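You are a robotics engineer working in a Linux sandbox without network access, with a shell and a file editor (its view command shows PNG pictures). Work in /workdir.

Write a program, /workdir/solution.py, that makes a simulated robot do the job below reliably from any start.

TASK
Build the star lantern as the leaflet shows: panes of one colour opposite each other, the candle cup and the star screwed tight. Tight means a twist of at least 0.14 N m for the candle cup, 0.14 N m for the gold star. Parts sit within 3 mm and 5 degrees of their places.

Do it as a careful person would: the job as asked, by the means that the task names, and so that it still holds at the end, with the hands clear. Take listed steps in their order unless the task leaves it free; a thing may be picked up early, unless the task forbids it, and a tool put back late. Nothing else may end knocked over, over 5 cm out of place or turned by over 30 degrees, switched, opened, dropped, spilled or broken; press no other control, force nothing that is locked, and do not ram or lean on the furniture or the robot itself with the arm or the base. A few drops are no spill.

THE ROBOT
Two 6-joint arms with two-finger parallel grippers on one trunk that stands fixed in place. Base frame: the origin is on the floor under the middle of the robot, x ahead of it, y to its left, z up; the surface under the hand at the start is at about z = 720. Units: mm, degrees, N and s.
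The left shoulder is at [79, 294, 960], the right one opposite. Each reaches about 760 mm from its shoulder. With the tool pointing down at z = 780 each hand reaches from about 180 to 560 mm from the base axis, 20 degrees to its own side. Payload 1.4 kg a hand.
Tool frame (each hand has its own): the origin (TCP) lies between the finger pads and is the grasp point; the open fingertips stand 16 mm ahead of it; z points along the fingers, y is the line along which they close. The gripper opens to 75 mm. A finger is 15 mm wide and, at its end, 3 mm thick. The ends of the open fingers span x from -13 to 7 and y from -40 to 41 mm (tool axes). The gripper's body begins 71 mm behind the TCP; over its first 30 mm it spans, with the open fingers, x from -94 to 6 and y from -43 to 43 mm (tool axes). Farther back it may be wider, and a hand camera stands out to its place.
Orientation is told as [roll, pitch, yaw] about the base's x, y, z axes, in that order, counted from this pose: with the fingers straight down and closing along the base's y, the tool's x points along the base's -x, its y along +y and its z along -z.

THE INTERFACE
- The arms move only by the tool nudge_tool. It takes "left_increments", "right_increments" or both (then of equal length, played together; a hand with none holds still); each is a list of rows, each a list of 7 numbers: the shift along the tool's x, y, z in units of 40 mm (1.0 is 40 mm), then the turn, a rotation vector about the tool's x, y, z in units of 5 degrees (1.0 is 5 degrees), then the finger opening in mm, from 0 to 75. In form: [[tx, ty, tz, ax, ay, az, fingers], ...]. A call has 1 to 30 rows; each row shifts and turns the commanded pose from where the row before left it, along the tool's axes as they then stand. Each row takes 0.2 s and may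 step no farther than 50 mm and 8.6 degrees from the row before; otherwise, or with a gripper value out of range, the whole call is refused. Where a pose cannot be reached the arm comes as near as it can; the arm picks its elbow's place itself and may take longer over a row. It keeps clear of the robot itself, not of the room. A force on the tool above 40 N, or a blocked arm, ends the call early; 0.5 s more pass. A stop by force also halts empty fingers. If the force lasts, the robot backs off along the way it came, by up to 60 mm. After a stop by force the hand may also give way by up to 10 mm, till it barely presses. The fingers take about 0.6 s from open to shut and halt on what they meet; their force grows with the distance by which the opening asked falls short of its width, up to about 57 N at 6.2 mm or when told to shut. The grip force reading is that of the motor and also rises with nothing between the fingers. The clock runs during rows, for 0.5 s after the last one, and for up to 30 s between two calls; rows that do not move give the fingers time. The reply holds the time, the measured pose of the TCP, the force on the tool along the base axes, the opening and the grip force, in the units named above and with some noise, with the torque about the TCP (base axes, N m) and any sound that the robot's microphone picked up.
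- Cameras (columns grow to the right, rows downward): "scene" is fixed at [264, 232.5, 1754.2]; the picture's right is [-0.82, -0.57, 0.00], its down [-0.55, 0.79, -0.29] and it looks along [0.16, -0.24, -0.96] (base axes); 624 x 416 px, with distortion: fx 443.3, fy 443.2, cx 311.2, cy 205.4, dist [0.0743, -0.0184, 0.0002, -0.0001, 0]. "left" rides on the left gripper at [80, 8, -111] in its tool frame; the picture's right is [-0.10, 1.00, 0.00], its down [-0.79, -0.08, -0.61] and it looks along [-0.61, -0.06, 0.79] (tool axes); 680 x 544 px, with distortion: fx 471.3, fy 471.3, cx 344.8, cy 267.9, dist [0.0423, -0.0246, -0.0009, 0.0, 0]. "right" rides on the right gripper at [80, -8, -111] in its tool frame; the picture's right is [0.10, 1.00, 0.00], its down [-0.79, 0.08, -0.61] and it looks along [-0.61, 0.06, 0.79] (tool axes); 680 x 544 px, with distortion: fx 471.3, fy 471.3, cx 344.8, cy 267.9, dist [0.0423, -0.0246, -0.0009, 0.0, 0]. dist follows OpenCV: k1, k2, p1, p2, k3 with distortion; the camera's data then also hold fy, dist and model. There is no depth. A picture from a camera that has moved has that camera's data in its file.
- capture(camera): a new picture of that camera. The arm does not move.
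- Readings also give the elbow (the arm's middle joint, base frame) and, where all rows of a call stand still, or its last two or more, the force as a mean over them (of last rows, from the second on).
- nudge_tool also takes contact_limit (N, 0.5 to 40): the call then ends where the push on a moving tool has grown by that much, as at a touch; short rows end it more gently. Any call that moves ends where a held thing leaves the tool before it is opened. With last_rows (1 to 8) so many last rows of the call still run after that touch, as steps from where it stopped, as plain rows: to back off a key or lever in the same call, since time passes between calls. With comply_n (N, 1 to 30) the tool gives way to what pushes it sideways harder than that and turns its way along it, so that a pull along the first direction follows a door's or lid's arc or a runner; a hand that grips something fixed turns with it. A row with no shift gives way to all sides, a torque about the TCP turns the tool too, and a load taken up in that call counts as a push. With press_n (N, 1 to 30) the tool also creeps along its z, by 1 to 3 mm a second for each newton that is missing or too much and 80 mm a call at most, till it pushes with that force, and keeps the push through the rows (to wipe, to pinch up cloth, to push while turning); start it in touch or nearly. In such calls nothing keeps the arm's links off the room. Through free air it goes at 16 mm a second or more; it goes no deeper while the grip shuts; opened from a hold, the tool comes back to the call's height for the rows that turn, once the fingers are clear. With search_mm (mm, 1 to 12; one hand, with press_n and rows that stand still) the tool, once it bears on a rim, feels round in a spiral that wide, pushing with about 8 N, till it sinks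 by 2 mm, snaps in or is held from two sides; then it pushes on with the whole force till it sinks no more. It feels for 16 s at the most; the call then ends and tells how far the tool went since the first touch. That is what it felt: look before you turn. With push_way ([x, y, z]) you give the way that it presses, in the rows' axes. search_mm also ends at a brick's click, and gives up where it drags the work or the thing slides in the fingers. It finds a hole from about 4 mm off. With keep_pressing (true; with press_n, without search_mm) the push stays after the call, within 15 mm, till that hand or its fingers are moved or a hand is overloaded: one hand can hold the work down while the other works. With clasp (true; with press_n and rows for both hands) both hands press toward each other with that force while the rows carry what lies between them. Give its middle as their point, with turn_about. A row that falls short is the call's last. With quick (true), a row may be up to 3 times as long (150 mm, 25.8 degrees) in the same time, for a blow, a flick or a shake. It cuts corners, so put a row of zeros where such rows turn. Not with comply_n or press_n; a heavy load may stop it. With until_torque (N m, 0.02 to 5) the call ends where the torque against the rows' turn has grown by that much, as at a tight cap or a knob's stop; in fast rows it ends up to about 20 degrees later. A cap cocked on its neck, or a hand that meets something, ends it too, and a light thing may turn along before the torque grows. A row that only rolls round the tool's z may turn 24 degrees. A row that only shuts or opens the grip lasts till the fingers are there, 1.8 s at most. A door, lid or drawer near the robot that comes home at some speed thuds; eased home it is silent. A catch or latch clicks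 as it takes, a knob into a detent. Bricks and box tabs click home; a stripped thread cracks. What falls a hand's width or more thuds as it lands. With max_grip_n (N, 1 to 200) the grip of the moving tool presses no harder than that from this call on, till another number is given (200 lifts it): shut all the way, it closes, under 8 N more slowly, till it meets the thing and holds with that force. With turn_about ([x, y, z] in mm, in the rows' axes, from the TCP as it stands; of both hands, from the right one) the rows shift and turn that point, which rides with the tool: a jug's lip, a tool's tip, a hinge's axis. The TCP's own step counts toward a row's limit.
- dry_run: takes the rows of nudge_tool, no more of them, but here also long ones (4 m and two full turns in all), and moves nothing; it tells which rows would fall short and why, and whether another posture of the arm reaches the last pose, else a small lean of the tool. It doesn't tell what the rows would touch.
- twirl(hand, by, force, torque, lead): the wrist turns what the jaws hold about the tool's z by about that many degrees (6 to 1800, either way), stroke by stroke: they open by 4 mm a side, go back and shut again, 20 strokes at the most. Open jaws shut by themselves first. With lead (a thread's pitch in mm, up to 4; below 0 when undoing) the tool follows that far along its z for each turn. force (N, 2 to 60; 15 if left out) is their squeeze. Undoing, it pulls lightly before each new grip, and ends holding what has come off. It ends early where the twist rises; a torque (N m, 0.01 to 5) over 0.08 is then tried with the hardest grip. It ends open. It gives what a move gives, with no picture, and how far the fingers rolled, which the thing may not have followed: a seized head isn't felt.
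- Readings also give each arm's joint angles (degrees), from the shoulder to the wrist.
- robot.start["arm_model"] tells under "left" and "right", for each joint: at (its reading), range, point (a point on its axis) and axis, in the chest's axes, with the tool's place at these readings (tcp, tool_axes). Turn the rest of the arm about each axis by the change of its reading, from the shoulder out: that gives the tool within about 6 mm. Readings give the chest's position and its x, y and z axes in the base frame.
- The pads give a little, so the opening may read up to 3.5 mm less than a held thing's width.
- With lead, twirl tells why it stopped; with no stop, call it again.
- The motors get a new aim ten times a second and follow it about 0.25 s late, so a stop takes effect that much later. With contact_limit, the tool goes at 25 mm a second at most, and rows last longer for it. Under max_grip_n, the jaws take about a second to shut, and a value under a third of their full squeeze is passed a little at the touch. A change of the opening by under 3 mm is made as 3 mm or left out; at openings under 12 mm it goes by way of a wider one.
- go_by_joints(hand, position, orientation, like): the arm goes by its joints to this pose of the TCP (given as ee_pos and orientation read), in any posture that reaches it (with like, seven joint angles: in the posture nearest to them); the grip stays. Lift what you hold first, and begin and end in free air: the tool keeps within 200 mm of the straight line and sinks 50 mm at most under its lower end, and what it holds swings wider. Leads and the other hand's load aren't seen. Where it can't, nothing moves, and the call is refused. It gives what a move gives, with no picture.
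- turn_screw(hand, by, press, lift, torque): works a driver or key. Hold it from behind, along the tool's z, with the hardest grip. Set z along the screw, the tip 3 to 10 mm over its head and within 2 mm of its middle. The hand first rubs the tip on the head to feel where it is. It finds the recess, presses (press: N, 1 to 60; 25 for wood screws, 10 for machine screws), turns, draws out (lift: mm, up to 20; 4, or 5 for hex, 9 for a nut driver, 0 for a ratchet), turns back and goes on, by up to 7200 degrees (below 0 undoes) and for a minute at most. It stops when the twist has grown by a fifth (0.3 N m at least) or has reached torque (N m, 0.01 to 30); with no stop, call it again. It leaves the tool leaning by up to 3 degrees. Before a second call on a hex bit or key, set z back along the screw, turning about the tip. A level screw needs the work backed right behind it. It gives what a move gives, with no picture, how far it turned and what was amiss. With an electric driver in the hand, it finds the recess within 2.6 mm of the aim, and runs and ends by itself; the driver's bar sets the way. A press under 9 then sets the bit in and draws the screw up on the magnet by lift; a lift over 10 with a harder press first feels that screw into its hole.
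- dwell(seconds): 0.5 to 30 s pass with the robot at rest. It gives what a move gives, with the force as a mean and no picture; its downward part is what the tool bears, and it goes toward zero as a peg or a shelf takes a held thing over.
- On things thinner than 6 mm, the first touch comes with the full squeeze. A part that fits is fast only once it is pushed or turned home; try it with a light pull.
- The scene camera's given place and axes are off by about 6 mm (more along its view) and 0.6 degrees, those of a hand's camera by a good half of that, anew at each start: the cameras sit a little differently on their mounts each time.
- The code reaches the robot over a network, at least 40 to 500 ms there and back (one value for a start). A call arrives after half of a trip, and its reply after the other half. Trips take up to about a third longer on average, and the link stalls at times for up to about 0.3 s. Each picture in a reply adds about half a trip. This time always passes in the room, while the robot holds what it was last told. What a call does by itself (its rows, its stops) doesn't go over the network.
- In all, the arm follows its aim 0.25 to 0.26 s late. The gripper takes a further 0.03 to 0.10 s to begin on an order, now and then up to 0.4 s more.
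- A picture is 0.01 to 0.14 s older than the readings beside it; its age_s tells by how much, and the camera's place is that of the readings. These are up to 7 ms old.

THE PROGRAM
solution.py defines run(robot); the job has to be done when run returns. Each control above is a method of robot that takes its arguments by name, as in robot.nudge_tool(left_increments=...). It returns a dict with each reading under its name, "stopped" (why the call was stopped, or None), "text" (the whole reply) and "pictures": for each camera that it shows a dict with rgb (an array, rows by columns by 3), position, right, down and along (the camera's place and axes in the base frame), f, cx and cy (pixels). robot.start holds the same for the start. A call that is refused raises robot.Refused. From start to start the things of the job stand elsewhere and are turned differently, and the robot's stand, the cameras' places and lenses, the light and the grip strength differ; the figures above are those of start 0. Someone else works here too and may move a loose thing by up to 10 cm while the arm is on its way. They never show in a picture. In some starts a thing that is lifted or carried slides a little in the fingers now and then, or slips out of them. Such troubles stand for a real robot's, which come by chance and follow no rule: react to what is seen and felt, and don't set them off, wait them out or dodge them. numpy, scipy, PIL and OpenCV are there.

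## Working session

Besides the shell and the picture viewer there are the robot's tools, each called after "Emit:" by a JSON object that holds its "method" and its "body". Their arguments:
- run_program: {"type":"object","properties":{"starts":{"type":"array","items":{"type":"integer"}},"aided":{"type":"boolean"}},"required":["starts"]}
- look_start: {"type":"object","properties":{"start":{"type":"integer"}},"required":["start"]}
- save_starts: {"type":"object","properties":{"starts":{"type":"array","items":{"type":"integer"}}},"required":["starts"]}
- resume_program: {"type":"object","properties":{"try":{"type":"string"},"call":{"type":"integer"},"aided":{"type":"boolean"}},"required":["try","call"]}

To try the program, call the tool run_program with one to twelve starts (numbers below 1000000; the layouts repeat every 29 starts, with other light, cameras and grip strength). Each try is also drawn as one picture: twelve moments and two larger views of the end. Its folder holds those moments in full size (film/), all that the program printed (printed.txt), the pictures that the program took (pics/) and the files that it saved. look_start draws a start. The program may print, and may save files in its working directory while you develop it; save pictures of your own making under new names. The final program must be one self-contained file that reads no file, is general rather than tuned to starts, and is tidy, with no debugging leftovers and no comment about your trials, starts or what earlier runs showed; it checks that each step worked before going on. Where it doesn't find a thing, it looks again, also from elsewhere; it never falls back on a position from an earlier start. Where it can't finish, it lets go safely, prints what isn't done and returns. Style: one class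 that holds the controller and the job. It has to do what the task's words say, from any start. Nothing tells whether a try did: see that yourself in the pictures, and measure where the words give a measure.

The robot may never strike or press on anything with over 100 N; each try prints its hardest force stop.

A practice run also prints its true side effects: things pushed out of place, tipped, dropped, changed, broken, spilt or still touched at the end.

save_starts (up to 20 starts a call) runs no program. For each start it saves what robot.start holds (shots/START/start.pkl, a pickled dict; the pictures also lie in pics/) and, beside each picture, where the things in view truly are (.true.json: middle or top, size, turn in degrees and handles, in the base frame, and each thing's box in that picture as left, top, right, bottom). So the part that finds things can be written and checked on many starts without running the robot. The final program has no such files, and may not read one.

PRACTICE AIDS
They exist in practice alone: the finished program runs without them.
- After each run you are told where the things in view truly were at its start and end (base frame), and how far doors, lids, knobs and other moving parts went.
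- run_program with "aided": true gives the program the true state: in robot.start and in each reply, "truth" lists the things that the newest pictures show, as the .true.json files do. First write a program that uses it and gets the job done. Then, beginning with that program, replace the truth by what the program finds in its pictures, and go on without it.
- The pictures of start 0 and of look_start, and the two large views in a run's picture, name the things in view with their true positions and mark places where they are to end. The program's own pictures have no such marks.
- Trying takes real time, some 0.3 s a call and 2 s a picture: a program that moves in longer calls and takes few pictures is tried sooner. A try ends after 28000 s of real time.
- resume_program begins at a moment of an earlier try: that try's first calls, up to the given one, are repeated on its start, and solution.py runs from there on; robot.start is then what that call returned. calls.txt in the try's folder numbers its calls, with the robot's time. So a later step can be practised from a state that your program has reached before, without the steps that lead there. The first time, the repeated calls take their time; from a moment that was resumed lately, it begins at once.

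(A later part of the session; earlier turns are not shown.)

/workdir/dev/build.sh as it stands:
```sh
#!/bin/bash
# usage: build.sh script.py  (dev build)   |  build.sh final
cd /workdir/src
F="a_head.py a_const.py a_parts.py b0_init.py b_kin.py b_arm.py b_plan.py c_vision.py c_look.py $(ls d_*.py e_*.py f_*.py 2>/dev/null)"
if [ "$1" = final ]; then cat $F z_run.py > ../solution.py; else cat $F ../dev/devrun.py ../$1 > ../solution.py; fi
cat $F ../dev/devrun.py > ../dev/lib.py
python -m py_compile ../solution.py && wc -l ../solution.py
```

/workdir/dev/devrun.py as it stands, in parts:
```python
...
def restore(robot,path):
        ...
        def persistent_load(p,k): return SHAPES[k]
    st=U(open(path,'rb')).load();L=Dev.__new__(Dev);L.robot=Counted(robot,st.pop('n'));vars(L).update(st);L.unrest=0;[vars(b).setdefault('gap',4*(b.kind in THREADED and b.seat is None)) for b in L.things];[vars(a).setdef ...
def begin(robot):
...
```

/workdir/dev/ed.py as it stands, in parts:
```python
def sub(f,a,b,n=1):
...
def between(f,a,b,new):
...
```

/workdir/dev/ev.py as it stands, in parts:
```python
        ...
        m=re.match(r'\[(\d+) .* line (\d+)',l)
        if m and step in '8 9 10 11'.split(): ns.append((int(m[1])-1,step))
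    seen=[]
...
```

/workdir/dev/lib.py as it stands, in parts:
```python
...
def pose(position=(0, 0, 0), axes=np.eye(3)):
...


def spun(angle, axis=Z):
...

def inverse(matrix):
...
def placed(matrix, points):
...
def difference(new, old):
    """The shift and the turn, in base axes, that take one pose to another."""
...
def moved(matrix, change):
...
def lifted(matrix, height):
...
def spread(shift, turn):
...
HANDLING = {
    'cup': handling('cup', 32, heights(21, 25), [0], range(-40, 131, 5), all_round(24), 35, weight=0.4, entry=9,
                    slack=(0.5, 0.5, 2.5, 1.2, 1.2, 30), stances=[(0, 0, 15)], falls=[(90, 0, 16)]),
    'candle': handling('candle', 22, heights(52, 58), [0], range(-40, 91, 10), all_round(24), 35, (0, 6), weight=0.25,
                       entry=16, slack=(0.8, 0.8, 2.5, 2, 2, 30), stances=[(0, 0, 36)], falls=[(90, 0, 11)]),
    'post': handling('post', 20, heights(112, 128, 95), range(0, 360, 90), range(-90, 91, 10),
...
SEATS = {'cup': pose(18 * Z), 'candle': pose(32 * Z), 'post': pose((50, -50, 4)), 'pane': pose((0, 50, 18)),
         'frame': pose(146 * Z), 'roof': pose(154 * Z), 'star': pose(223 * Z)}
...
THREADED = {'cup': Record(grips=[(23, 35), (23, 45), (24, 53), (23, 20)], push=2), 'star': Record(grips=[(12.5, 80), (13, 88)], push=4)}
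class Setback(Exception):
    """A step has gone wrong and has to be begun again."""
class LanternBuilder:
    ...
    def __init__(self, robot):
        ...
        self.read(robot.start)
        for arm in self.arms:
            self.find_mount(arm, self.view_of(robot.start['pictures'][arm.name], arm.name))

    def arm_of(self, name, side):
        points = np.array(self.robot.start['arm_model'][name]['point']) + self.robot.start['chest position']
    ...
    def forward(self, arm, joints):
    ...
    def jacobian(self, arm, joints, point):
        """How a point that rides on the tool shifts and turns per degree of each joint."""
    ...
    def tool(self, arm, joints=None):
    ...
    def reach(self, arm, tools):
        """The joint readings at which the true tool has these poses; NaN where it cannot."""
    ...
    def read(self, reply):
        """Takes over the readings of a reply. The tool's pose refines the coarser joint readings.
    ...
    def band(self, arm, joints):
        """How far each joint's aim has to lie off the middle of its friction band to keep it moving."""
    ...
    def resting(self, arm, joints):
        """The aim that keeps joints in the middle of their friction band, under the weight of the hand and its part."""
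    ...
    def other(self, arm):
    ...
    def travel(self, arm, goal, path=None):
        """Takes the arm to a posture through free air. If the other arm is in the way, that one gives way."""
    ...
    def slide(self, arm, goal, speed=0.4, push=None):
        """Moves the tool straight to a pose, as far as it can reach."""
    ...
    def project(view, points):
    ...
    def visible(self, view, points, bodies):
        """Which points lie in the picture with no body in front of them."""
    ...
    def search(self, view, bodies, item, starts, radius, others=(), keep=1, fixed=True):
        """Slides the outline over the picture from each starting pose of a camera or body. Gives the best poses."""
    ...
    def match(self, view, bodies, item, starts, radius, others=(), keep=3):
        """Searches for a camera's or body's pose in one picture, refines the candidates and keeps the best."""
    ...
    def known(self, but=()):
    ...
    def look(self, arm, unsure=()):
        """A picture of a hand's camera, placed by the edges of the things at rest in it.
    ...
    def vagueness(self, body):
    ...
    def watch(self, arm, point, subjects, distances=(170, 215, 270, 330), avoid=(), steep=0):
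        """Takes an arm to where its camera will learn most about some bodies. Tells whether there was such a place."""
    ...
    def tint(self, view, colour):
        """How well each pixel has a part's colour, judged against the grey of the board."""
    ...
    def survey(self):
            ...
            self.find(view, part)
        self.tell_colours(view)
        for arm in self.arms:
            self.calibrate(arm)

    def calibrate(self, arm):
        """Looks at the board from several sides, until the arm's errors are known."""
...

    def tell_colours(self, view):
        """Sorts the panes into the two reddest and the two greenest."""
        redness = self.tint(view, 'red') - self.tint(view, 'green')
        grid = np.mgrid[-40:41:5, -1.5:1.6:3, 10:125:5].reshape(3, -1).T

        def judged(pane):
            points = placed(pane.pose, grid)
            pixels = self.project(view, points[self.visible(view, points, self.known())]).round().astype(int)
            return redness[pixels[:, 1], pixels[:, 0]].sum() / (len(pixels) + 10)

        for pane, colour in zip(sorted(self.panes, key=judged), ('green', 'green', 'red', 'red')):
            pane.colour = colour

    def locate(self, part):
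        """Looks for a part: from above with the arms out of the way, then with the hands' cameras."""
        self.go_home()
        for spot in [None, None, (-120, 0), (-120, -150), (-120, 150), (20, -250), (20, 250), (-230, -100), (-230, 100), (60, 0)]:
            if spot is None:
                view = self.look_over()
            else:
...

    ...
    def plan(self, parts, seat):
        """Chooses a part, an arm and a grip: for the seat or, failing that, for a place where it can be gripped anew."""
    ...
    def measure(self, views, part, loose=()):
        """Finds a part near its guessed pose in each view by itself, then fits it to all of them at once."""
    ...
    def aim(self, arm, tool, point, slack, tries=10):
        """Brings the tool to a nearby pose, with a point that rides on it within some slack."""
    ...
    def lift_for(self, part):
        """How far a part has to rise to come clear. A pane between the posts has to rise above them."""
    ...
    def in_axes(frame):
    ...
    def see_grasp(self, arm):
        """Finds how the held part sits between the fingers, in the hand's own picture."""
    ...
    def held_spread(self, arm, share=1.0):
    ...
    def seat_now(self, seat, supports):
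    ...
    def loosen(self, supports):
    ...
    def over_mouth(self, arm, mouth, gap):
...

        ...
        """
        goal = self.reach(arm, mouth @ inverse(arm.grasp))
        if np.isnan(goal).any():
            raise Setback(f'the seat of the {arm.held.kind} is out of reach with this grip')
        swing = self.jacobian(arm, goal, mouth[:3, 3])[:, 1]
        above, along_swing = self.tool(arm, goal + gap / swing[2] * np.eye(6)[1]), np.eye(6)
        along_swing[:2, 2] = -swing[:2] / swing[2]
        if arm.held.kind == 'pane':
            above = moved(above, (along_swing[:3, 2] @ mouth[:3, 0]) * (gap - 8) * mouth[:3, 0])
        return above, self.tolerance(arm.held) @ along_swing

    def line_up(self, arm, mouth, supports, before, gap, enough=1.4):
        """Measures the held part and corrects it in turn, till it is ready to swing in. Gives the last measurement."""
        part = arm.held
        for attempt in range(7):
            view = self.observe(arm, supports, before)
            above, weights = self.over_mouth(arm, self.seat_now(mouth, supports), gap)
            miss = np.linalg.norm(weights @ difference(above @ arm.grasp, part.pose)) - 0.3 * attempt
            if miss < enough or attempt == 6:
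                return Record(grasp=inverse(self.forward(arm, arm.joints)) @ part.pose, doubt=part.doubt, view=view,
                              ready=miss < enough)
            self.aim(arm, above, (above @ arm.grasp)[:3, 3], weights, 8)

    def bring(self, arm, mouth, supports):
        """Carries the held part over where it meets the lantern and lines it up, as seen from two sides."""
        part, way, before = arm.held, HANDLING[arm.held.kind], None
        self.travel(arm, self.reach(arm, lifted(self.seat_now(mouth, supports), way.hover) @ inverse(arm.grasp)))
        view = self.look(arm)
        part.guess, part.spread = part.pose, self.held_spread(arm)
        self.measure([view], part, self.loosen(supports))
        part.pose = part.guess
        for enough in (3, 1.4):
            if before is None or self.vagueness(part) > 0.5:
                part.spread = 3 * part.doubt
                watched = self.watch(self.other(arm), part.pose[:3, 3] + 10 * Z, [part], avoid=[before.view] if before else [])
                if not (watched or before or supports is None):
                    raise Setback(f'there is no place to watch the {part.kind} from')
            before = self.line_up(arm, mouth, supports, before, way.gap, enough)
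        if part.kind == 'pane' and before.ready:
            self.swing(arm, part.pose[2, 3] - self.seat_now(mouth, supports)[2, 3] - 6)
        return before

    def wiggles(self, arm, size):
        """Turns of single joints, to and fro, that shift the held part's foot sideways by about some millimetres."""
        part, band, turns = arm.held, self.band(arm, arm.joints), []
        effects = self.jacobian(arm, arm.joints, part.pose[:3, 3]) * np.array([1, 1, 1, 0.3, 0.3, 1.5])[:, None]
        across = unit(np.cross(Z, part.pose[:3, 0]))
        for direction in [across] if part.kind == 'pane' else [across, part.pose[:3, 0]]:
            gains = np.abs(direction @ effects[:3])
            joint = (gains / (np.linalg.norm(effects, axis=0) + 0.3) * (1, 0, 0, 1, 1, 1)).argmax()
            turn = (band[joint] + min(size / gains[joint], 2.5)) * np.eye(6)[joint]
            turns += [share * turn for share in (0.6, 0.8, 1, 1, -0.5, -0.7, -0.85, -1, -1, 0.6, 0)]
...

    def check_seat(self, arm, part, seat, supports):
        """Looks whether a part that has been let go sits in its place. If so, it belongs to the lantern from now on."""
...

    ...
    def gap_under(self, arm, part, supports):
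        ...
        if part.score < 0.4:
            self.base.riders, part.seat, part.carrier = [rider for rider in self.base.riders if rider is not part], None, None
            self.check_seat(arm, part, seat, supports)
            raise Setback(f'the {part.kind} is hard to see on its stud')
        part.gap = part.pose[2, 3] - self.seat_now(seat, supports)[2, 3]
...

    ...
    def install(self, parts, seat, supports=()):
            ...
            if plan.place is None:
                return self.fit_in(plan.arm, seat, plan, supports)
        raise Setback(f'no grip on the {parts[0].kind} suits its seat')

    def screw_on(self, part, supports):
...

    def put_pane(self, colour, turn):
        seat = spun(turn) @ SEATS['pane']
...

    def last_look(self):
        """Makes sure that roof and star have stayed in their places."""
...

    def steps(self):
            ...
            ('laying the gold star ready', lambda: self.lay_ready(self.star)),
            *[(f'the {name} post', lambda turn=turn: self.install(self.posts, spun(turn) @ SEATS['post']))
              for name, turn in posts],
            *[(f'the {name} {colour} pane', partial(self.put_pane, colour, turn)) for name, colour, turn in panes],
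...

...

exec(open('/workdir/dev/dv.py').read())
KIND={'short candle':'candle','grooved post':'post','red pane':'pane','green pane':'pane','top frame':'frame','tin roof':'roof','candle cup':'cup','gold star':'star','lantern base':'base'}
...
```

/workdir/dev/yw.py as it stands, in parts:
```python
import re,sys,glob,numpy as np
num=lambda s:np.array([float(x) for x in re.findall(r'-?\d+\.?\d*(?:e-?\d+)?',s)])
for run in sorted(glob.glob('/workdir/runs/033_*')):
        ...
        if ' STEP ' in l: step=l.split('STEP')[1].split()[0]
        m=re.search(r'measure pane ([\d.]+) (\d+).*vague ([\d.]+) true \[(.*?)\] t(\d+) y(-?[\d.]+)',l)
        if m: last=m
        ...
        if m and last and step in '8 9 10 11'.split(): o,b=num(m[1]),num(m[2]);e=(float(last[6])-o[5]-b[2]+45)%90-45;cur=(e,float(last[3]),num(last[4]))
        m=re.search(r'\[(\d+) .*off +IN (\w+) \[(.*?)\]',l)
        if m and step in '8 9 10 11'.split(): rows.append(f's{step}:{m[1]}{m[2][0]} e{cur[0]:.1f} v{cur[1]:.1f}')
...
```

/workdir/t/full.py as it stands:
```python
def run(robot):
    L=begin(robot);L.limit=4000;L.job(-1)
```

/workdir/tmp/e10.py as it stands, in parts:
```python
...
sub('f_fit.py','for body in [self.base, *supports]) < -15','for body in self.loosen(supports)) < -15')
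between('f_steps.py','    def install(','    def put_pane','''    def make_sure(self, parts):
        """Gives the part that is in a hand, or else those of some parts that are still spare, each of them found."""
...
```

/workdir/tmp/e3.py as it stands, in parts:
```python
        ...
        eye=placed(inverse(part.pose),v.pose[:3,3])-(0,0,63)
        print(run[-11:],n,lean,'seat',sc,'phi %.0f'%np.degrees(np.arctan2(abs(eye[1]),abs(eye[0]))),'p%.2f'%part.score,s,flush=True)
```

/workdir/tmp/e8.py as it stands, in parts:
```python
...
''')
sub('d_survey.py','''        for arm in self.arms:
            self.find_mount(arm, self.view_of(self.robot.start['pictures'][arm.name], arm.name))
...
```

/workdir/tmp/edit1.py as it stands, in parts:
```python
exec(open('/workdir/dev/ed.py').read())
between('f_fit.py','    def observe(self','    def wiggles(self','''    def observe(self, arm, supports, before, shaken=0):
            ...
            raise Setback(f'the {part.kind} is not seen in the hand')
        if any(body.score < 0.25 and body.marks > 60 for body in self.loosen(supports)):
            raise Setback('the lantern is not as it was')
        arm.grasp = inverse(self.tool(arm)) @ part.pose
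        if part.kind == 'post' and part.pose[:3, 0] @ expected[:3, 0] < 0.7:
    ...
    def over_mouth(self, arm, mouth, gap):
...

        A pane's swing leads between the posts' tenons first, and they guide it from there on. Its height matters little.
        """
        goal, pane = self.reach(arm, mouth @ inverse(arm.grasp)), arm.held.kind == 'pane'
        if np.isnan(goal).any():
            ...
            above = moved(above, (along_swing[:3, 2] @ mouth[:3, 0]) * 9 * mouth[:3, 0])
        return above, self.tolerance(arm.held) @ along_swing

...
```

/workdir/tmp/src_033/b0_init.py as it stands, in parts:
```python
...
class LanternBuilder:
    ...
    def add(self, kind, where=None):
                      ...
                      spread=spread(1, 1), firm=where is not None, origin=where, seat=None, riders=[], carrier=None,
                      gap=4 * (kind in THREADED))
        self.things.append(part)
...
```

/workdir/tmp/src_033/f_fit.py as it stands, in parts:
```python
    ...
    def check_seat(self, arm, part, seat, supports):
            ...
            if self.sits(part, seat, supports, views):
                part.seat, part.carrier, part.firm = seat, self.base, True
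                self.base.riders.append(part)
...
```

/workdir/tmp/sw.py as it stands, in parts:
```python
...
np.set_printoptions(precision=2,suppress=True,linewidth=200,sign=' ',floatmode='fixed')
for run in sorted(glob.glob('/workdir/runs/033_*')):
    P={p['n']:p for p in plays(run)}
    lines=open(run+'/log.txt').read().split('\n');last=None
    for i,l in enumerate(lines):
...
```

```bash
cd /workdir; python - <<'E'
s=open('tmp/edit1.py').read()
a=s.index("        goal, pane = self.reach(");b=s.index("        return above, self.tolerance")
s=s[:a]+'''        goal = self.reach(arm, mouth @ inverse(arm.grasp))
        if np.isnan(goal).any():
            raise Setback(f'the seat of the {arm.held.kind} is out of reach with this grip')
        swing = self.jacobian(arm, goal, mouth[:3, 3])[:, 1]
        above, along_swing = self.tool(arm, goal + gap / swing[2] * np.eye(6)[1]), np.eye(6)
        along_swing[:2, 2] = -swing[:2] / swing[2]
        if arm.held.kind == 'pane' and mouth[2, 3] > self.base.pose[2, 3] + 100:
            above = moved(above, 9 * (along_swing[:3, 2] @ mouth[:3, 0]) * mouth[:3, 0])
'''+s[b:]
s=s.replace("and they guide it from there on. Its height matters little.","and they guide it from there on.")
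s=s[:s.rindex("''')")]+'''    def line_up(self, arm, mouth, supports, before, gap, enough=1.4):
        """Measures the held part and corrects it in turn, till it is ready to swing in. Gives the last measurement."""
        part = arm.held
        for attempt in range(7):
            view = self.observe(arm, supports, before)
            above, weights = self.over_mouth(arm, self.seat_now(mouth, supports), gap)
            miss = np.linalg.norm(weights @ difference(above @ arm.grasp, part.pose)) - 0.3 * attempt
            if miss < enough or attempt == 6:
                return Record(grasp=inverse(self.forward(arm, arm.joints)) @ part.pose, doubt=part.doubt, view=view,
                              ready=miss < enough)
            self.aim(arm, above, (above @ arm.grasp)[:3, 3], weights, 8)

    def bring(self, arm, mouth, supports):
        """Carries the held part over where it meets the lantern and lines it up, as seen from one side or two."""
        part, way, before = arm.held, HANDLING[arm.held.kind], None
        self.travel(arm, self.reach(arm, lifted(self.seat_now(mouth, supports), way.hover) @ inverse(arm.grasp)))
        view = self.look(arm)
        part.guess, part.spread = part.pose, self.held_spread(arm)
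        part.doubt = part.spread
        if part.kind != 'pane':
            self.measure([view], part, self.loosen(supports))
            part.pose = part.guess
        for enough in (2,) if part.kind == 'pane' else (3, 1.4):
            if before is None or self.vagueness(part) > 0.5:
                part.spread = 3 * part.doubt
                watched = self.watch(self.other(arm), part.pose[:3, 3] + 10 * Z, [part], avoid=[before.view] if before else [])
                if not (watched or before or supports is None):
                    raise Setback(f'there is no place to watch the {part.kind} from')
            before = self.line_up(arm, mouth, supports, before, way.gap, enough)
        if part.kind == 'pane' and before.ready:
            self.swing(arm, self.height_over(part, mouth, supports) - 7)
        return before

    def height_over(self, part, seat, supports):
        return part.pose[2, 3] - self.seat_now(seat, supports)[2, 3]

\'\'\')
sub('f_fit.py','"""Lowers the held part with the shoulder alone. Till it is below some level, it then goes on by more (depth, wiggle)."""',
 '"""Lowers or lifts the held part with the shoulder alone. Till below some level, it goes on by more (depth, wiggle)."""')
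sub('f_fit.py','start, band = self.resting(arm, arm.joints), self.band(arm, arm.joints)[1]','start, band = self.resting(arm, arm.joints), np.sign(depth) * self.band(arm, arm.joints)[1]')
between('f_fit.py','        try:\\n            self.observe(arm, supports, before, spread','    def tip_up',\'\'\'        try:
            view = self.observe(arm, supports, before, spread(0.8, 0.4))
        except Setback:
            return False
        off = (part.pose - self.seat_now(mouth, supports))[:3, 3]
        return (off[2] < -seen and abs(off @ mouth[:3, 0]) < 2.5 and abs(off @ mouth[:3, 1]) < 3.5
                and (part.kind != 'pane' or (self.overlaps(part, supports or [], view) > 1.5).all()))

    def overlaps(self, pane, posts, view):
        """How far a pane reaches into the groove of each of its posts, which it pushes aside if it has missed that."""
        laps = []
        for post in posts:
            upright = post.pose = post.guess = self.base.pose @ post.seat
            post.spread = spread(0.3, (2, 2, 1.5))
            self.measure([view], post)
            laps.append(54 - abs(placed(inverse(pane.pose) @ (post.pose if post.score > 0.45 else upright), 142 * Z)[0]))
            post.pose = upright
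        return np.array(laps)

    def enter(self, arm, mouth, supports):
        """Gets the held part's foot in. Where it is held up, it is lifted and tried again a little to one side."""
        part, way = arm.held, HANDLING[arm.held.kind]
        for sides in ((0, 0.5, -0.6), (0, -0.6, 0.8), (0, 1.3, -1.3)):
            before = self.bring(arm, mouth, supports)
            for number, side in enumerate(sides * int(before.ready)):
                if number or part.kind == 'pane':
                    gap = np.clip(self.height_over(part, mouth, supports), 4, 11 if part.kind == 'pane' else 8)
                    before = self.line_up(arm, mouth @ pose(side * Y), supports, before, gap)
                if before.ready and self.swing_in(arm, mouth, supports, before):
                    return
                self.swing(arm, self.height_over(part, mouth, supports) - 8)
                before.doubt = before.doubt + spread(0.4, 0.2)
            self.swing(arm, self.height_over(part, mouth, supports) - way.hover)
        raise Setback(f'the {part.kind} does not go in')

    def lower(self, arm, berth, supports):
        """Lowers the held part from its mouth to where it is let go. On a long way down it is set right at times."""
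        part, goal = arm.held, berth @ inverse(arm.grasp)
        height, weights = part.pose[2, 3] - berth[2, 3], np.diag([1, 0.8, 0.15, 1, 1, 0.8]) @ self.in_axes(berth)
        for rise in [*np.arange(height - 18, 12, -28), 0]:
            self.slide(arm, lifted(goal, rise))
            left = part.pose[2, 3] - berth[2, 3]
            if rise == 0 or left > rise + 9:
                break
            self.aim(arm, lifted(goal, rise), part.pose[:3, 3], weights, 3)
        if part.kind == 'pane' and (left > 9 or self.overlaps(part, supports, self.look(self.other(arm), supports)).sum() < 2):
            for rise in np.linspace(left, height + 30, 5)[1:]:
                self.slide(arm, lifted(goal, rise))
            raise Setback('the pane has left its grooves')

\'\'\')
sub('e_grip.py',"""        arm.grasp_doubt, arm.stop = spread((1.5, 0.5, 1.5), (0.7, 2, 0.7)), None
        self.slide(arm, lifted(self.tool(arm), self.lift_for(part)))
        self.see_grasp(arm)
""","""        flat = 0.3 if part.kind == 'pane' else 1
        arm.grasp_doubt, arm.stop = spread((1.5, 0.5 * flat, 1.5), (0.7 * flat, 2, 0.7 * flat)), None
        self.slide(arm, lifted(self.tool(arm), self.lift_for(part)))
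        if part.kind != 'pane':
            self.see_grasp(arm)
""")
sub('e_grip.py',"""        self.slide(arm, lifted(place, -3) @ inverse(arm.grasp), 0.25)
""","""        self.slide(arm, lifted(place, -3) @ inverse(arm.grasp), 0.25)
        if part.pose[2, 3] > place[2, 3] + 10:
            self.slide(arm, lifted(self.tool(arm), way.lift))
            raise Setback(f'the {part.kind} is held up on its way down')
""")
sub('dev/devrun.py',"""    def splayed(s,arm,posts):
        r=super().splayed(arm,posts);s.log('SPLAY',r);return r""","""    def overlaps(s,pane,posts,view):
        r=super().overlaps(pane,posts,view);s.log('LAPS',r,[round(float(b.score),2) for b in posts]);return r""")
sub('dev/devrun.py',"*[difference(b.pose,s.base.pose@b.seat)[3:] for b in supports or []])","*[difference(b.pose,s.base.pose@b.seat)[3:] for b in supports or []],'sc',[(round(float(b.score),2),b.marks) for b in [s.base,*(supports or [])]])")
'''
open('tmp/edit1.py','w').write(s)
E
python tmp/edit1.py && dev/build.sh t/full.py; grep -n 'splayed\|rise(' dev/*.py src/*.py | grep -v lib.py
```

```text
2320 ../solution.py
```

```bash
cd /workdir; cat > tmp/e4.py <<'E'
import sys,re,glob;sys.path.insert(0,'/workdir/dev')
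from lib import *
np.set_printoptions(precision=1,suppress=True,linewidth=200,sign=' ',floatmode='fixed')
num=lambda s:np.array([float(x) for x in re.findall(r'-?\d+\.?\d*(?:e-?\d+)?',s)])
for run in sorted(glob.glob('/workdir/runs/033_*'))[int(sys.argv[1])::2]:
    step=None;cases=[];spl=[]
    for l in open(run+'/log.txt'):
        if ' STEP ' in l: step=l.split('STEP')[1].split()[0]
        m=re.search(r'measure pane ([\d.]+) (\d+).*vague ([\d.]+) true \[(.*?)\] t(\d+) y(-?[\d.]+)',l)
        if m: last=m
        m=re.match(r'\[(\d+) .*obs \[(.*?)\]',l)
        if m: ob=(int(m[1]),float(last[6]),num(last[4]),num(m[2]))
        m=re.match(r'\[(\d+) .*SWUNG',l)
        if m: pre=ob
        m=re.search(r'off +IN (\w+)',l)
        if m and step in '8 9 10 11'.split(): cases.append((step,m[1],*pre))
        m=re.match(r'\[(\d+) .*SPLAY (\w+)',l)
        if m: spl.append((step,int(m[1]),m[2]))
    seen={}
    for step,ok,n,yaw,d,o in cases:
        seen[step]=seen.get(step,0)+1
        if seen[step]>3: continue
        L=replay(run,n-1);L.log=lambda *a:0;arm=[a for a in L.arms if a.held][0];part=arm.held
        arm.grasp_doubt=spread((1.5,.15,1.5),(.21,2,.21));mouth=L.mouth
        posts=[p for p in L.posts if np.linalg.norm((p.pose-mouth)[:2,3])<65]
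        try: v=L.observe(arm,posts,None)
        except Setback as e: print(run[-2:],step,n,e,[(round(b.score,2),b.marks) for b in [L.base]+posts]);continue
        rel=inverse(L.board.pose)@part.pose;e=(yaw-np.degrees(np.arctan2(rel[1,0],rel[0,0]))+45)%90-45
        off=difference(part.pose,mouth);ax=mouth[:3,0];ac=np.cross(Z,ax)
        eye=placed(inverse(part.pose),v.pose[:3,3])-(0,0,63)
        print(run[-2:],step,n,ok[0],'yawerr %.1f'%e,'phi %.0f'%np.degrees(np.arctan2(abs(eye[1]),abs(eye[0]))),'new-old along %.1f across %.1f z %.1f yaw %.1f'%((off-o)[:3]@ax,(off-o)[:3]@ac,(off-o)[2],(off-o)[5]),'vague %.2f'%L.vagueness(part),[round(float(b.score),2) for b in [part,L.base]+posts],flush=True)
    for step,n,r in spl:
        L=replay(run,n);L.log=lambda *a:0;arm=[a for a in L.arms if a.held][0];part=arm.held
        posts=[p for p in L.posts if np.linalg.norm((p.pose-part.pose)[:2,3])<65]
        print(run[-2:],step,n,'SPLAY',r,L.overlaps(part,posts,L.look(L.other(arm),posts)),[round(float(b.score),2) for b in posts],flush=True)
E
(python tmp/e4.py 0 > tmp/o0.txt 2>&1 & python tmp/e4.py 1 > tmp/o1.txt 2>&1; wait); cat tmp/o0.txt tmp/o1.txt | grep -v SPLAY; cat tmp/o0.txt tmp/o1.txt | grep SPLAY
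```

```text
Traceback (most recent call last):
  File "/workdir/tmp/e4.py", line 12, in <module>
    if m: ob=(int(m[1]),float(last[6]),num(last[4]),num(m[2]))
                              ^^^^
NameError: name 'last' is not defined. Did you mean: 'list'?
Traceback (most recent call last):
  File "/workdir/tmp/e4.py", line 12, in <module>
    if m: ob=(int(m[1]),float(last[6]),num(last[4]),num(m[2]))
                              ^^^^
NameError: name 'last' is not defined. Did you mean: 'list'?
```

```bash
cd /workdir; sed -i "s/        if m: ob=/        if m and step in '8 9 10 11'.split(): ob=/; s/        if m: pre=ob/        if m and step in '8 9 10 11'.split(): pre=ob/" tmp/e4.py; (python tmp/e4.py 0 > tmp/o0.txt 2>&1 & python tmp/e4.py 1 > tmp/o1.txt 2>&1; wait); cat tmp/o0.txt tmp/o1.txt | grep -v SPLAY; cat tmp/o0.txt tmp/o1.txt | grep SPLAY
```

```text
58 8 402 T yawerr 0.3 phi 86 new-old along -0.1 across -0.3 z 0.3 yaw -0.2 vague 2.35 [0.82, 0.0, 0.64, 0.69]
58 9 464 T yawerr 0.4 phi 4 new-old along -0.6 across 0.0 z 0.2 yaw -0.1 vague 14.55 [0.75, 0.0, 0.41, 0.82]
58 10 567 T yawerr 0.1 phi 28 new-old along -1.8 across -3.5 z -1.0 yaw -6.8 vague 11.36 [0.83, 0.54, 0.65, 0.71]
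58 10 622 F yawerr 0.8 phi 43 new-old along -1.7 across -1.7 z -0.6 yaw -7.1 vague 5.83 [0.77, 0.78, 0.62, 0.66]
58 10 635 F yawerr -0.1 phi 43 new-old along -2.6 across -1.4 z -0.6 yaw -7.1 vague 6.14 [0.79, 0.77, 0.68, 0.67]
60 8 413 T yawerr 0.1 phi 49 new-old along -0.4 across 0.4 z 0.9 yaw -0.3 vague 2.55 [0.63, 0.5]
60 8 514 F yawerr -0.4 phi 87 new-old along -0.1 across 0.2 z -0.1 yaw 0.3 vague 2.39 [0.84, 0.0, 0.69, 0.59]
60 8 527 F yawerr -0.5 phi 87 new-old along -0.0 across 0.2 z -0.0 yaw 0.2 vague 2.42 [0.84, 0.0, 0.69, 0.59]
60 9 769 T yawerr 0.4 phi 3 new-old along -0.5 across 0.1 z 0.0 yaw -0.1 vague 17.92 [0.8, 0.0, 0.56, 0.84]
60 10 1049 F yawerr 0.2 phi 32 new-old along 0.3 across 1.2 z 0.3 yaw -2.0 vague 8.12 [0.77, 0.48, 0.7, 0.75]
60 10 1062 T yawerr 0.6 phi 31 new-old along -0.8 across 2.0 z 1.4 yaw -2.0 vague 8.50 [0.82, 0.45, 0.69, 0.74]
60 10 1228 F yawerr 0.4 phi 45 new-old along -1.4 across -1.0 z -0.0 yaw -4.3 vague 5.77 [0.77, 0.5, 0.66, 0.8]
62 8 463 F yawerr 0.5 phi 70 new-old along 0.2 across 0.2 z 0.0 yaw -0.3 vague 2.21 [0.76, 0.0, 0.85, 0.83]
62 8 487 T yawerr -0.1 phi 69 new-old along 0.2 across 0.4 z -0.0 yaw -0.3 vague 2.21 [0.75, 0.0, 0.84, 0.83]
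62 9 547 T yawerr 0.2 phi 12 new-old along 0.3 across 0.0 z 0.0 yaw -0.0 vague 2.74 [0.85, 0.0, 0.81, 0.75]
62 10 619 T yawerr -0.3 phi 19 new-old along -0.5 across 0.2 z 0.2 yaw -0.0 vague 12.66 [0.85, 0.63, 0.77, 0.65]
62 11 689 T yawerr -0.1 phi 18 new-old along 0.3 across -0.1 z -0.1 yaw -0.1 vague 5.43 [0.85, 0.0, 0.63, 0.69]
68 8 489 T yawerr -0.3 phi 85 new-old along 0.1 across -0.3 z 0.0 yaw -0.1 vague 2.25 [0.83, 0.0, 0.64, 0.68]
68 9 555 T yawerr 0.3 phi 9 new-old along 0.2 across 0.1 z 0.0 yaw -0.1 vague 3.24 [0.85, 0.0, 0.83, 0.68]
68 10 631 T yawerr 0.3 phi 18 new-old along -1.1 across 0.4 z 0.3 yaw -0.1 vague 12.73 [0.82, 0.31, 0.78, 0.61]
68 11 700 T yawerr -0.0 phi 19 new-old along 0.4 across -0.1 z 0.4 yaw -0.1 vague 11.63 [0.85, 0.0, 0.58, 0.62]
84 8 845 T yawerr 0.6 phi 69 new-old along -0.1 across -0.3 z -0.0 yaw -0.1 vague 1.82 [0.73, 0.0, 0.79, 0.82]
59 8 398 F yawerr -0.6 phi 89 new-old along 0.2 across -1.5 z 0.3 yaw -1.9 vague 2.41 [0.81, 0.0, 0.68, 0.68]
59 8 409 F yawerr -0.5 phi 89 new-old along -0.1 across -1.1 z 0.2 yaw -2.0 vague 2.49 [0.78, 0.0, 0.63, 0.61]
59 8 425 F yawerr -0.5 phi 89 new-old along 0.1 across -1.0 z 0.1 yaw -2.0 vague 2.41 [0.81, 0.0, 0.64, 0.68]
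61 8 403 F yawerr -0.9 phi 76 new-old along -0.0 across -0.2 z 0.2 yaw -0.0 vague 2.32 [0.87, 0.0, 0.84, 0.76]
61 8 413 F yawerr -0.1 phi 76 new-old along 0.0 across -0.0 z -0.0 yaw 0.1 vague 2.36 [0.88, 0.0, 0.84, 0.74]
61 8 428 T yawerr -1.0 phi 76 new-old along -0.0 across -0.3 z -0.1 yaw 0.1 vague 2.27 [0.89, 0.0, 0.84, 0.74]
61 9 526 T yawerr 0.5 phi 2 new-old along 0.1 across -0.2 z 0.4 yaw -0.0 vague 17.68 [0.83, 0.0, 0.58, 0.8]
61 10 603 T yawerr 0.0 phi 34 new-old along 0.7 across 0.3 z -0.2 yaw -0.0 vague 6.92 [0.81, 0.57, 0.64, 0.68]
61 11 697 T yawerr 0.0 phi 18 new-old along 0.1 across -0.0 z 0.6 yaw 0.0 vague 8.49 [0.88, 0.0, 0.61, 0.71]
67 8 389 F yawerr 0.0 phi 24 new-old along -0.8 across -0.4 z -0.3 yaw -0.1 vague 1.15 [0.81, 0.0, 0.72, 0.83]
67 8 540 F yawerr -0.1 phi 25 new-old along -1.3 across -0.9 z -1.0 yaw -0.1 vague 1.12 [0.81, 0.0, 0.76, 0.84]
67 8 583 F yawerr 0.0 phi 71 new-old along -0.3 across -0.5 z 0.0 yaw -0.1 vague 1.49 [0.8, 0.0, 0.78, 0.75]
67 9 707 F yawerr -0.0 phi 73 new-old along -0.1 across -0.3 z 0.1 yaw 0.0 vague 1.63 [0.8, 0.61, 0.69, 0.7]
67 9 722 F yawerr -0.5 phi 72 new-old along 0.0 across -0.2 z 0.0 yaw 0.1 vague 1.55 [0.8, 0.59, 0.71, 0.71]
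67 9 732 T yawerr 0.1 phi 73 new-old along -0.1 across -0.1 z -0.1 yaw 0.1 vague 1.57 [0.82, 0.6, 0.7, 0.7]
67 10 820 T yawerr 0.2 phi 18 new-old along -1.0 across 0.2 z 0.4 yaw -0.0 vague 6.95 [0.83, 0.81, 0.74, 0.64]
67 11 904 T yawerr 0.3 phi 89 new-old along 0.0 across 0.1 z 0.2 yaw 0.1 vague 2.98 [0.79, 0.0, 0.61, 0.6]
83 8 419 T yawerr 0.1 phi 18 new-old along 0.4 across 0.2 z 0.5 yaw -0.1 vague 1.79 [0.87, 0.0, 0.8, 0.88]
83 9 507 T yawerr 0.4 phi 11 new-old along 1.0 across 0.4 z 0.3 yaw 0.1 vague 11.36 [0.82, 0.0, 0.76, 0.63]
83 10 578 T yawerr -0.4 phi 17 new-old along 1.4 across -0.4 z 0.5 yaw 0.1 vague 16.53 [0.79, 0.45, 0.63, 0.76]
83 11 651 T yawerr 0.1 phi 17 new-old along 1.1 across -0.3 z 0.5 yaw 0.1 vague 13.79 [0.87, 0.54, 0.65, 0.69]
86 8 680 F yawerr 0.3 phi 67 new-old along -0.3 across -0.2 z 0.1 yaw -0.2 vague 1.76 [0.73, 0.0, 0.82, 0.81]
86 8 719 F yawerr 0.1 phi 67 new-old along -0.0 across -0.3 z -0.1 yaw -0.2 vague 1.80 [0.74, 0.0, 0.83, 0.81]
86 8 770 the lantern is not as it was [(0.0, 0), (np.float64(0.13), 94), (np.float64(0.81), 160)]
58 9 475 SPLAY False [ 1.8  4.2] [0.31, 0.88]
58 10 575 SPLAY True [-5.4  2.9] [0.14, 0.75]
58 10 702 SPLAY True [ 0.8 -1.9] [0.5, 0.74]
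58 10 1026 SPLAY True [-3.8  2.5] [0.15, 0.77]
60 9 781 SPLAY False [ 4.6  3.7] [0.52, 0.77]
60 10 1246 SPLAY True [ 0.5 -1.9] [0.37, 0.8]
62 9 561 SPLAY False [ 5.5  2.1] [0.65, 0.76]
62 10 628 SPLAY False [ 2.4  2.5] [0.84, 0.64]
62 11 701 SPLAY False [ 3.8  4.1] [0.51, 0.64]
68 10 640 SPLAY False [ 5.2  2.8] [0.83, 0.57]
68 11 714 SPLAY False [ 6.0  6.0] [0.5, 0.69]
61 9 542 SPLAY False [ 3.0  3.8] [0.49, 0.58]
61 10 613 SPLAY False [ 4.8  2.0] [0.4, 0.79]
61 11 711 SPLAY False [ 3.2  3.5] [0.53, 0.59]
67 9 747 SPLAY False [ 4.8  0.9] [0.7, 0.77]
67 10 832 SPLAY False [ 3.8  3.6] [0.6, 0.65]
67 11 919 SPLAY False [ 3.0  4.6] [0.67, 0.67]
83 10 587 SPLAY False [ 4.3  3.9] [0.4, 0.83]
83 11 663 SPLAY False [ 3.2  2.5] [0.51, 0.68]
```

```bash
cd /workdir; cat > tmp/edit2.py <<'E'
exec(open('/workdir/dev/ed.py').read())
sub('d_survey.py',"""        self.tell_colours(view)
        for arm in self.arms:
            self.calibrate(arm)
""","""        for arm in self.arms:
            self.calibrate(arm)
        self.tell_colours(view)
""")
between('d_survey.py','    def tell_colours','    def locate','''    def tell_colours(self, view):
        """Sorts the panes into two red and two green ones. If a view leaves a doubt, a hand's camera looks as well."""
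        grid, arm = np.mgrid[-40:41:5, -1.5:1.6:3, 10:125:5].reshape(3, -1).T, self.arms[1]
        verdicts, views = np.zeros(4), []
        for _ in range(5):
            redness = self.tint(view, 'red') - self.tint(view, 'green')
            for number, pane in enumerate(self.panes):
                points = placed(pane.pose, grid)
                pixels = self.project(view, points[self.visible(view, points, self.known())]).round().astype(int)
                verdicts[number] += redness[pixels[:, 1], pixels[:, 0]].sum() / (len(pixels) + 25)
                pane.colour = 'red' if verdicts[number] > 0 else 'green'
            if (verdicts > 0.4).sum() == (verdicts < -0.4).sum() == 2:
                return
            self.watch(arm, np.mean([pane.pose[:3, 3] for pane in self.panes], 0) + 80 * Z, [], (300, 360), views, steep=3)
            view = self.look(arm)
            views.append(view)
        raise Setback('the colours of the panes are not to be told')

''')
sub('f_fit.py','''    def check_seat(self''','''    def check_again(self, arm, part, supports):
        """Lets a part that was seated prove it anew."""
        seat, part.seat, part.carrier = part.seat, None, None
        self.base.riders = [rider for rider in self.base.riders if rider is not part]
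        self.check_seat(arm, part, seat, supports)

    def check_seat(self''')
sub('f_screw.py',"""            self.base.riders, part.seat, part.carrier = [rider for rider in self.base.riders if rider is not part], None, None
            self.check_seat(arm, part, seat, supports)
""","""            self.check_again(arm, part, supports)
""")
between('f_steps.py','    def put_pane','    def last_look','''    def post_at(self, turn):
        """The post in a corner of the base. It is put there if there is none, and looked at anew after a setback."""
        seat = spun(turn) @ SEATS['post']
        for post in self.posts:
            if post.seat is not None and np.linalg.norm((post.seat - seat)[:2, 3]) < 10:
                if self.unrest and not any(arm.held for arm in self.arms):
                    self.check_again(self.arms[int(seat[1, 3] < 0)], post, [])
                return post
        return self.install(self.posts, seat)

    def put_pane(self, colour, turn):
        posts = [self.post_at(turn + 90), self.post_at(turn + 180)]
        self.install([pane for pane in self.panes if pane.colour == colour], spun(turn) @ SEATS['pane'], posts)

''')
sub('f_steps.py',"""            *[(f'the {name} post', lambda turn=turn: self.install(self.posts, spun(turn) @ SEATS['post']))
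              for name, turn in posts],""","""            *[(f'the {name} post', partial(self.post_at, turn)) for name, turn in posts],""")
sub('f_steps.py',"""by way of the board if it has to be gripped anew.\"\"\"""","""by way of the board if it has to be gripped anew. Gives that part.\"\"\"""")
sub('f_steps.py',"""                return self.fit_in(plan.arm, seat, plan, supports)
""","""                self.fit_in(plan.arm, seat, plan, supports)
                return plan.part
""")
E
python tmp/edit2.py && dev/build.sh t/full.py; python - <<'E'
import sys;sys.path.insert(0,'/workdir/dev')
from lib import *
for t in (-90,90,0,180): print(t,(spun(t)@SEATS['pane'])[:2,3].round(),[(spun(t+k)@SEATS['post'])[:2,3].round() for k in (90,180)])
E
cat dev/ghost.py | head -60
```

```text
2339 ../solution.py
-90 [50.  0.] [array([ 50., -50.]), array([50., 50.])]
90 [-50.   0.] [array([-50.,  50.]), array([-50., -50.])]
0 [ 0. 50.] [array([50., 50.]), array([-50.,  50.])]
180 [ -0. -50.] [array([-50., -50.]), array([ 50., -50.])]
# kinematic dry run of the whole job with perfect vision: ghost.py start[:seed] ...
exec(open('/workdir/dev/off.py').read())
import sys,traceback
class Ghost(LanternBuilder):
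    def anchor(s,arm): arm.aimed=arm.joints
    def play(s,arm,aims,**k):
        arm.width=arm.opening if arm.opening else s.wid
        s.reply={arm.name+'_wrist_torque':[0,0,s.tw],arm.name+'_wrist_force':0};return True
    def follow(s,arm,path,*a,**k):
        path=np.array(path);fine=np.concatenate([np.linspace(a,b,3) for a,b in zip(path,path[1:])])
        who=[f.name for f in traceback.extract_stack()[-4:-1]]
        bodies=s.obstacles(arm,[s.cur] if s.cur is not None else []);g=s.gaps(arm,fine,bodies)
        names=[getattr(b,'kind','arm/env') for b in bodies for _ in b.shape.solids]+['trunk']
        if g.min()<-0.5: s.notes.append(f'TOUCH {s.step} {arm.name[0]} {names[g.min(0).argmin()]} {g.min():.1f} at {g.min(1).argmin()}/{len(g)} {"/".join(who)}')
        arm.joints=arm.aimed=path[-1];s.carry_along(arm);s.moves+=1
        if 'stroke' in who and k.get('learn',True): s.turned+=1;s.tw=max(s.turned-20,0)*0.3;s.reply[arm.name+'_wrist_torque'][2]=s.tw
        return True
    def route(s,arm,goal,margin=16):
        r=super().route(arm,goal,margin)
        if r is None and margin<10:
            bodies=s.obstacles(arm);g=s.gaps(arm,np.array([arm.joints,goal]),bodies,load=s.load_of(arm))
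            names=[getattr(b,'kind','arm/env') for b in bodies for _ in b.shape.solids]+['trunk']
            s.notes.append(f'NOROUTE {[f.name for f in traceback.extract_stack()[-5:-2]]} {[(names[r.argmin()],round(r.min(),1)) for r in g]} held {bool(arm.held)} over {s.over_table(s.tool(arm,np.array([arm.joints,goal]))[:,:3,3])} q {arm.joints.round()} {goal.round()}')
        return r
    def trim(s,arm,goal,*a): arm.joints=goal;s.carry_along(arm);return True
    def swing(s,arm,depth,*a): s.slide(arm,lifted(s.tool(arm),-depth))
    def swing_in(s,arm,mouth,sup,b): s.swing(arm,arm.held.pose[2,3]-s.seat_now(mouth,sup)[2,3]+(3 if mouth[2,2]<0.999 else 5));return True
    def look(s,arm,unsure=()):
        v=Record(pose=s.tool(arm)@arm.mount,sure=True,fair=True,**arm.lens);s.screen(arm,v);return v
    def measure(s,views,part,loose=()):
        part.pose=part.guess
        for b in [part,*loose]: b.score,b.marks,b.hits,b.doubt=0.8,100,80,spread(0.1,0.1)
    def see_grasp(s,arm): s.carry_along(arm)
    def take(s,arm,part,grip): s.wid=HANDLING[part.kind].width;s.cur=part;s.notes.append(arm.name[0]);super().take(arm,part,grip)
    def screw(s,part,sup): s.turned=0;s.tw=0;s.cur=part;s.wid=HANDLING[part.kind].width;super().screw(part,sup)
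    def gap_under(s,arm,part,sup): return 1
    def report(s,w): s.notes.append(f'[{s.step}: {w}]')
    def watch(s,arm,*a,**k):
        r=super().watch(arm,*a,**k)
        if not r: s.notes.append(f'NOWATCH {s.step}')
        return r
for a in sys.argv[1:]:
    n,seed=(list(map(int,a.split(':')))+[0])[:2];t=time.process_time()
    L=fake(n);L.__class__=Ghost;L.notes=[];L.moves=0;L.tw=0;L.cur=None;L.random=np.random.default_rng(seed);rg=np.random.default_rng(seed+n)
    L.robot.Refused=EOFError
    for arm in L.arms:
        arm.errors=rg.normal(size=30)*ARM_DOUBT*0.7*(seed>0)*(np.arange(30)<24);arm.doubt=arm.doubt/25;arm.aimed=arm.joints
    for k,(name,step) in enumerate(L.steps()[1:]):
        L.step=k
        try:
            if not L.persist(step): L.notes.append('FAILED '+name);break
        except Exception: L.notes.append(traceback.format_exc()[-700:]);break
    out=[]
    for x in L.notes:
        if not out or out[-1]!=x or len(x)==1: out.append(x)
    print(a,'%.0fs'%(time.process_time()-t),L.moves,' '.join(out),flush=True)
```

```bash
cd /workdir; cat > tmp/edit3.py <<'E'
exec(open('/workdir/dev/ed.py').read())
sub('f_fit.py',"""        if any(body.score < 0.25 and body.marks > 60 for body in self.loosen(supports)):
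            raise Setback('the lantern is not as it was')
""","""        for body in self.loosen(supports):
            body.missed = body.score < 0.25 and body.marks > 60
            if body.missed:
                raise Setback(f'the {body.kind} is not as it was left')
""")
sub('f_fit.py',"part.seat, part.carrier, part.firm = seat, self.base, True","part.seat, part.carrier, part.firm, part.missed = seat, self.base, True, False")
sub('f_steps.py',"if self.unrest and not any(","if post.missed and not any(")
sub('f_steps.py',"and looked at anew after a setback.","and looked at anew if a picture has missed it.")
sub('b0_init.py',"gap=4 * (kind in THREADED))","gap=4 * (kind in THREADED), missed=False)")
sub('dev/ghost.py',"def swing(s,arm,depth,*a): s.slide(arm,lifted(s.tool(arm),-depth))","def swing(s,arm,depth,*a): s.slide(arm,lifted(s.tool(arm),-depth))\n    def overlaps(s,*a): return np.array([4,4])")
sub('dev/devrun.py',"[vars(b).setdefault('gap'","[vars(b).setdefault('missed',False) for b in L.things];[vars(b).setdefault('gap'")
E
python tmp/edit3.py && dev/build.sh t/full.py; (timeout 500 python dev/ghost.py 0 9 26 > tmp/o0.txt 2>&1 & timeout 500 python dev/ghost.py 1 10 25 > tmp/o1.txt 2>&1; wait); cat tmp/o0.txt tmp/o1.txt; python - <<'E'
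import sys,json;sys.path.insert(0,'/workdir/dev')
from st import *
# colours from hand cameras in start 67
run='runs/033_start67';L0=state('033_start67','step4')
ns=[int(m[1]) for l in open(run+'/log.txt') for m in [re.match(r'\[(\d+) .* look right',l)] if m][:3]
for n in ns:
    L=replay('/workdir/'+run,n);L.log=lambda *a:0;v=L.look(L.arms[1])
    red=L.tint(v,'red')-L.tint(v,'green');grid=np.mgrid[-40:41:5, -1.5:1.6:3, 10:125:5].reshape(3,-1).T;o=[]
    for p in L.panes:
        P=placed(p.pose,grid);px=L.project(v,P[L.visible(v,P,L.known())]).round().astype(int);o.append((len(px),round(float(red[px[:,1],px[:,0]].sum()/(len(px)+25)),2)))
    print(n,o)
E
```

```text
2341 ../solution.py
0 32s 232 l TOUCH 1 l arm/env -3.1 at 0/33 stroke/aim/slide TOUCH 1 l arm/env -3.1 at 32/33 screw/screw/slide l l l l l l r r r l r r
9 34s 232 r TOUCH 1 l arm/env -1.1 at 0/33 stroke/aim/slide TOUCH 1 l arm/env -1.1 at 32/33 screw/screw/slide l l l l l r r r r l r r
26 27s 254 r r r r r r r r r r r r l r r r
1 41s 243 r r r r l l l r r r r l l r l
10 59s 265 r r r r l l NOROUTE ['fit_in', 'enter', 'bring'] [('board', np.float64(30.0)), ('base', np.float64(22.8))] held True over [ True  True] q [  6.  43.   6. -47. -10.  83.] [ -35.   75.  -48. -105.   34.    7.] r l l r r r r l r r r
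25 38s 257 l l l l l r l l r r r r l r l r
23 [(0, 0.0), (0, 0.0), (0, 0.0), (0, 0.0)]
27 [(322, 0.93), (88, -0.76), (108, 0.81), (98, -0.8)]
30 [(244, 0.9), (19, -0.08), (0, 0.0), (0, 0.0)]
```

```bash
cd /workdir; for r in runs/03[0-3]_*; do echo "$(basename $r): $(grep -h 'REPORT' $r/log.txt 2>/dev/null | grep -v 'does not go in\|not to be found' | sed 's/REPORT Setback: //; s/ [0-9]*s\]/]/' | head -6 | tr '\n' ';' | cut -c1-330)"; done
```

```text
030_start0: 
030_start1: 
030_start3: 
030_start4: 
030_start5: 
030_start6: 
030_start9: 
031_start0: [467] REPORT the roof is not on its seat; trying again;
031_start1: [122] REPORT no free way for the left arm; trying again;[431] REPORT the star is not where it was; trying again;[459] REPORT the star is not where it was; trying again;
031_start11: 
031_start14: [365] REPORT no grip reaches the star; trying again;[365] REPORT no grip reaches the star; trying again;[365] REPORT no grip reaches the star; trying again;[365] REPORT no grip reaches the star; trying again;[365] REPORT no grip reaches the star; trying again;[365] REPORT no grip reaches the star; trying again;
031_start26: [116] REPORT the post has slipped out of the hand; trying again;
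031_start3: 
031_start4: [529] REPORT the star is not where it was; trying again;[539] REPORT the star is not where it was; trying again;[548] REPORT the star has shifted; trying again;
031_start5: [480] REPORT a goal of the right arm is out of reach; trying again;[798] REPORT a goal of the right arm is out of reach; trying again;
031_start6: [165] REPORT the post is not where it was; trying again;
031_start9: 
032_start29: [527] no free way for the right arm;[899] the pane is not on its seat;[1431] a goal of the right arm is out of reach;[1431] a goal of the right arm is out of reach;[1431] a goal of the right arm is out of reach;[1431] a goal of the right arm is out of reach;
032_start30: [977] out of reach;
032_start31: [601] no free way for the right arm;[605] no free way for the right arm;[609] no free way for the right arm;[815] the pane is not on its seat;[990] the pane is not seen in the hand;[1106] a goal of the right arm is out of reach;
032_start32: [516] no free way for the right arm;[520] no free way for the right arm;[524] no free way for the right arm;[528] no free way for the right arm;[796] a goal of the right arm is out of reach;[796] a goal of the right arm is out of reach;
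032_start33: [903] the frame has slipped out of the hand;
032_start38: [55] the cup has slipped out of the hand;[92] no grip reaches the cup;[92] no grip reaches the cup;[92] no grip reaches the cup;[92] no grip reaches the cup;[92] no grip reaches the cup;
032_start39: [1597] the pane is not on its seat;
032_start40: [1154] the frame is not on its seat;[1160] the frame is not where it was;[1430] the frame is not on its seat;[1439] the frame has shifted;[1527] the lantern is not as it was;
032_start50: [1970] the lantern is not as it was;
032_start54: [693] no free way for the right arm;[694] no free way for the right arm;[695] no free way for the right arm;[696] no free way for the right arm;[697] no free way for the right arm;[698] no free way for the right arm;
032_start55: [1043] the star has slipped out of the hand;
032_start57: [574] the grip on the post has missed;[602] the post is not where it was;[619] the grip on the post has missed;
033_start58: [579] the pane has left its grooves;[706] the pane has left its grooves;[956] there is no place to watch the pane from;[1030] the pane has left its grooves;
033_start59: [605] the pane is not on its seat;[613] no grip reaches the pane;[615] no grip reaches the pane;[615] no grip reaches the pane;[615] no grip reaches the pane;[615] no grip reaches the pane;
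033_start60: [362] a goal of the right arm is out of reach;[362] a goal of the right arm is out of reach;[1070] the pane has left its grooves;[1250] the pane has left its grooves;
033_start61: 
033_start62: 
033_start67: 
033_start68: 
033_start83: 
033_start84: [744] the grip on the pane has missed;[772] the grip on the pane has missed;[871] the pane is not on its seat;
033_start86: [841] the pane is not on its seat;[984] the pane is not on its seat;[996] no grip reaches the pane;[1001] no grip reaches the pane;[1001] no grip reaches the pane;[1001] no grip reaches the pane;
```

```bash
cd /workdir; sed -i 's/limit=4000/limit=3700/' t/full.py; dev/build.sh t/full.py; rm -rf tmp/src_035; cp -r src tmp/src_035; df -h /workdir | tail -1
```

```text
2341 ../solution.py
/dev/vda        252G  7.2G   75G   9% /
```

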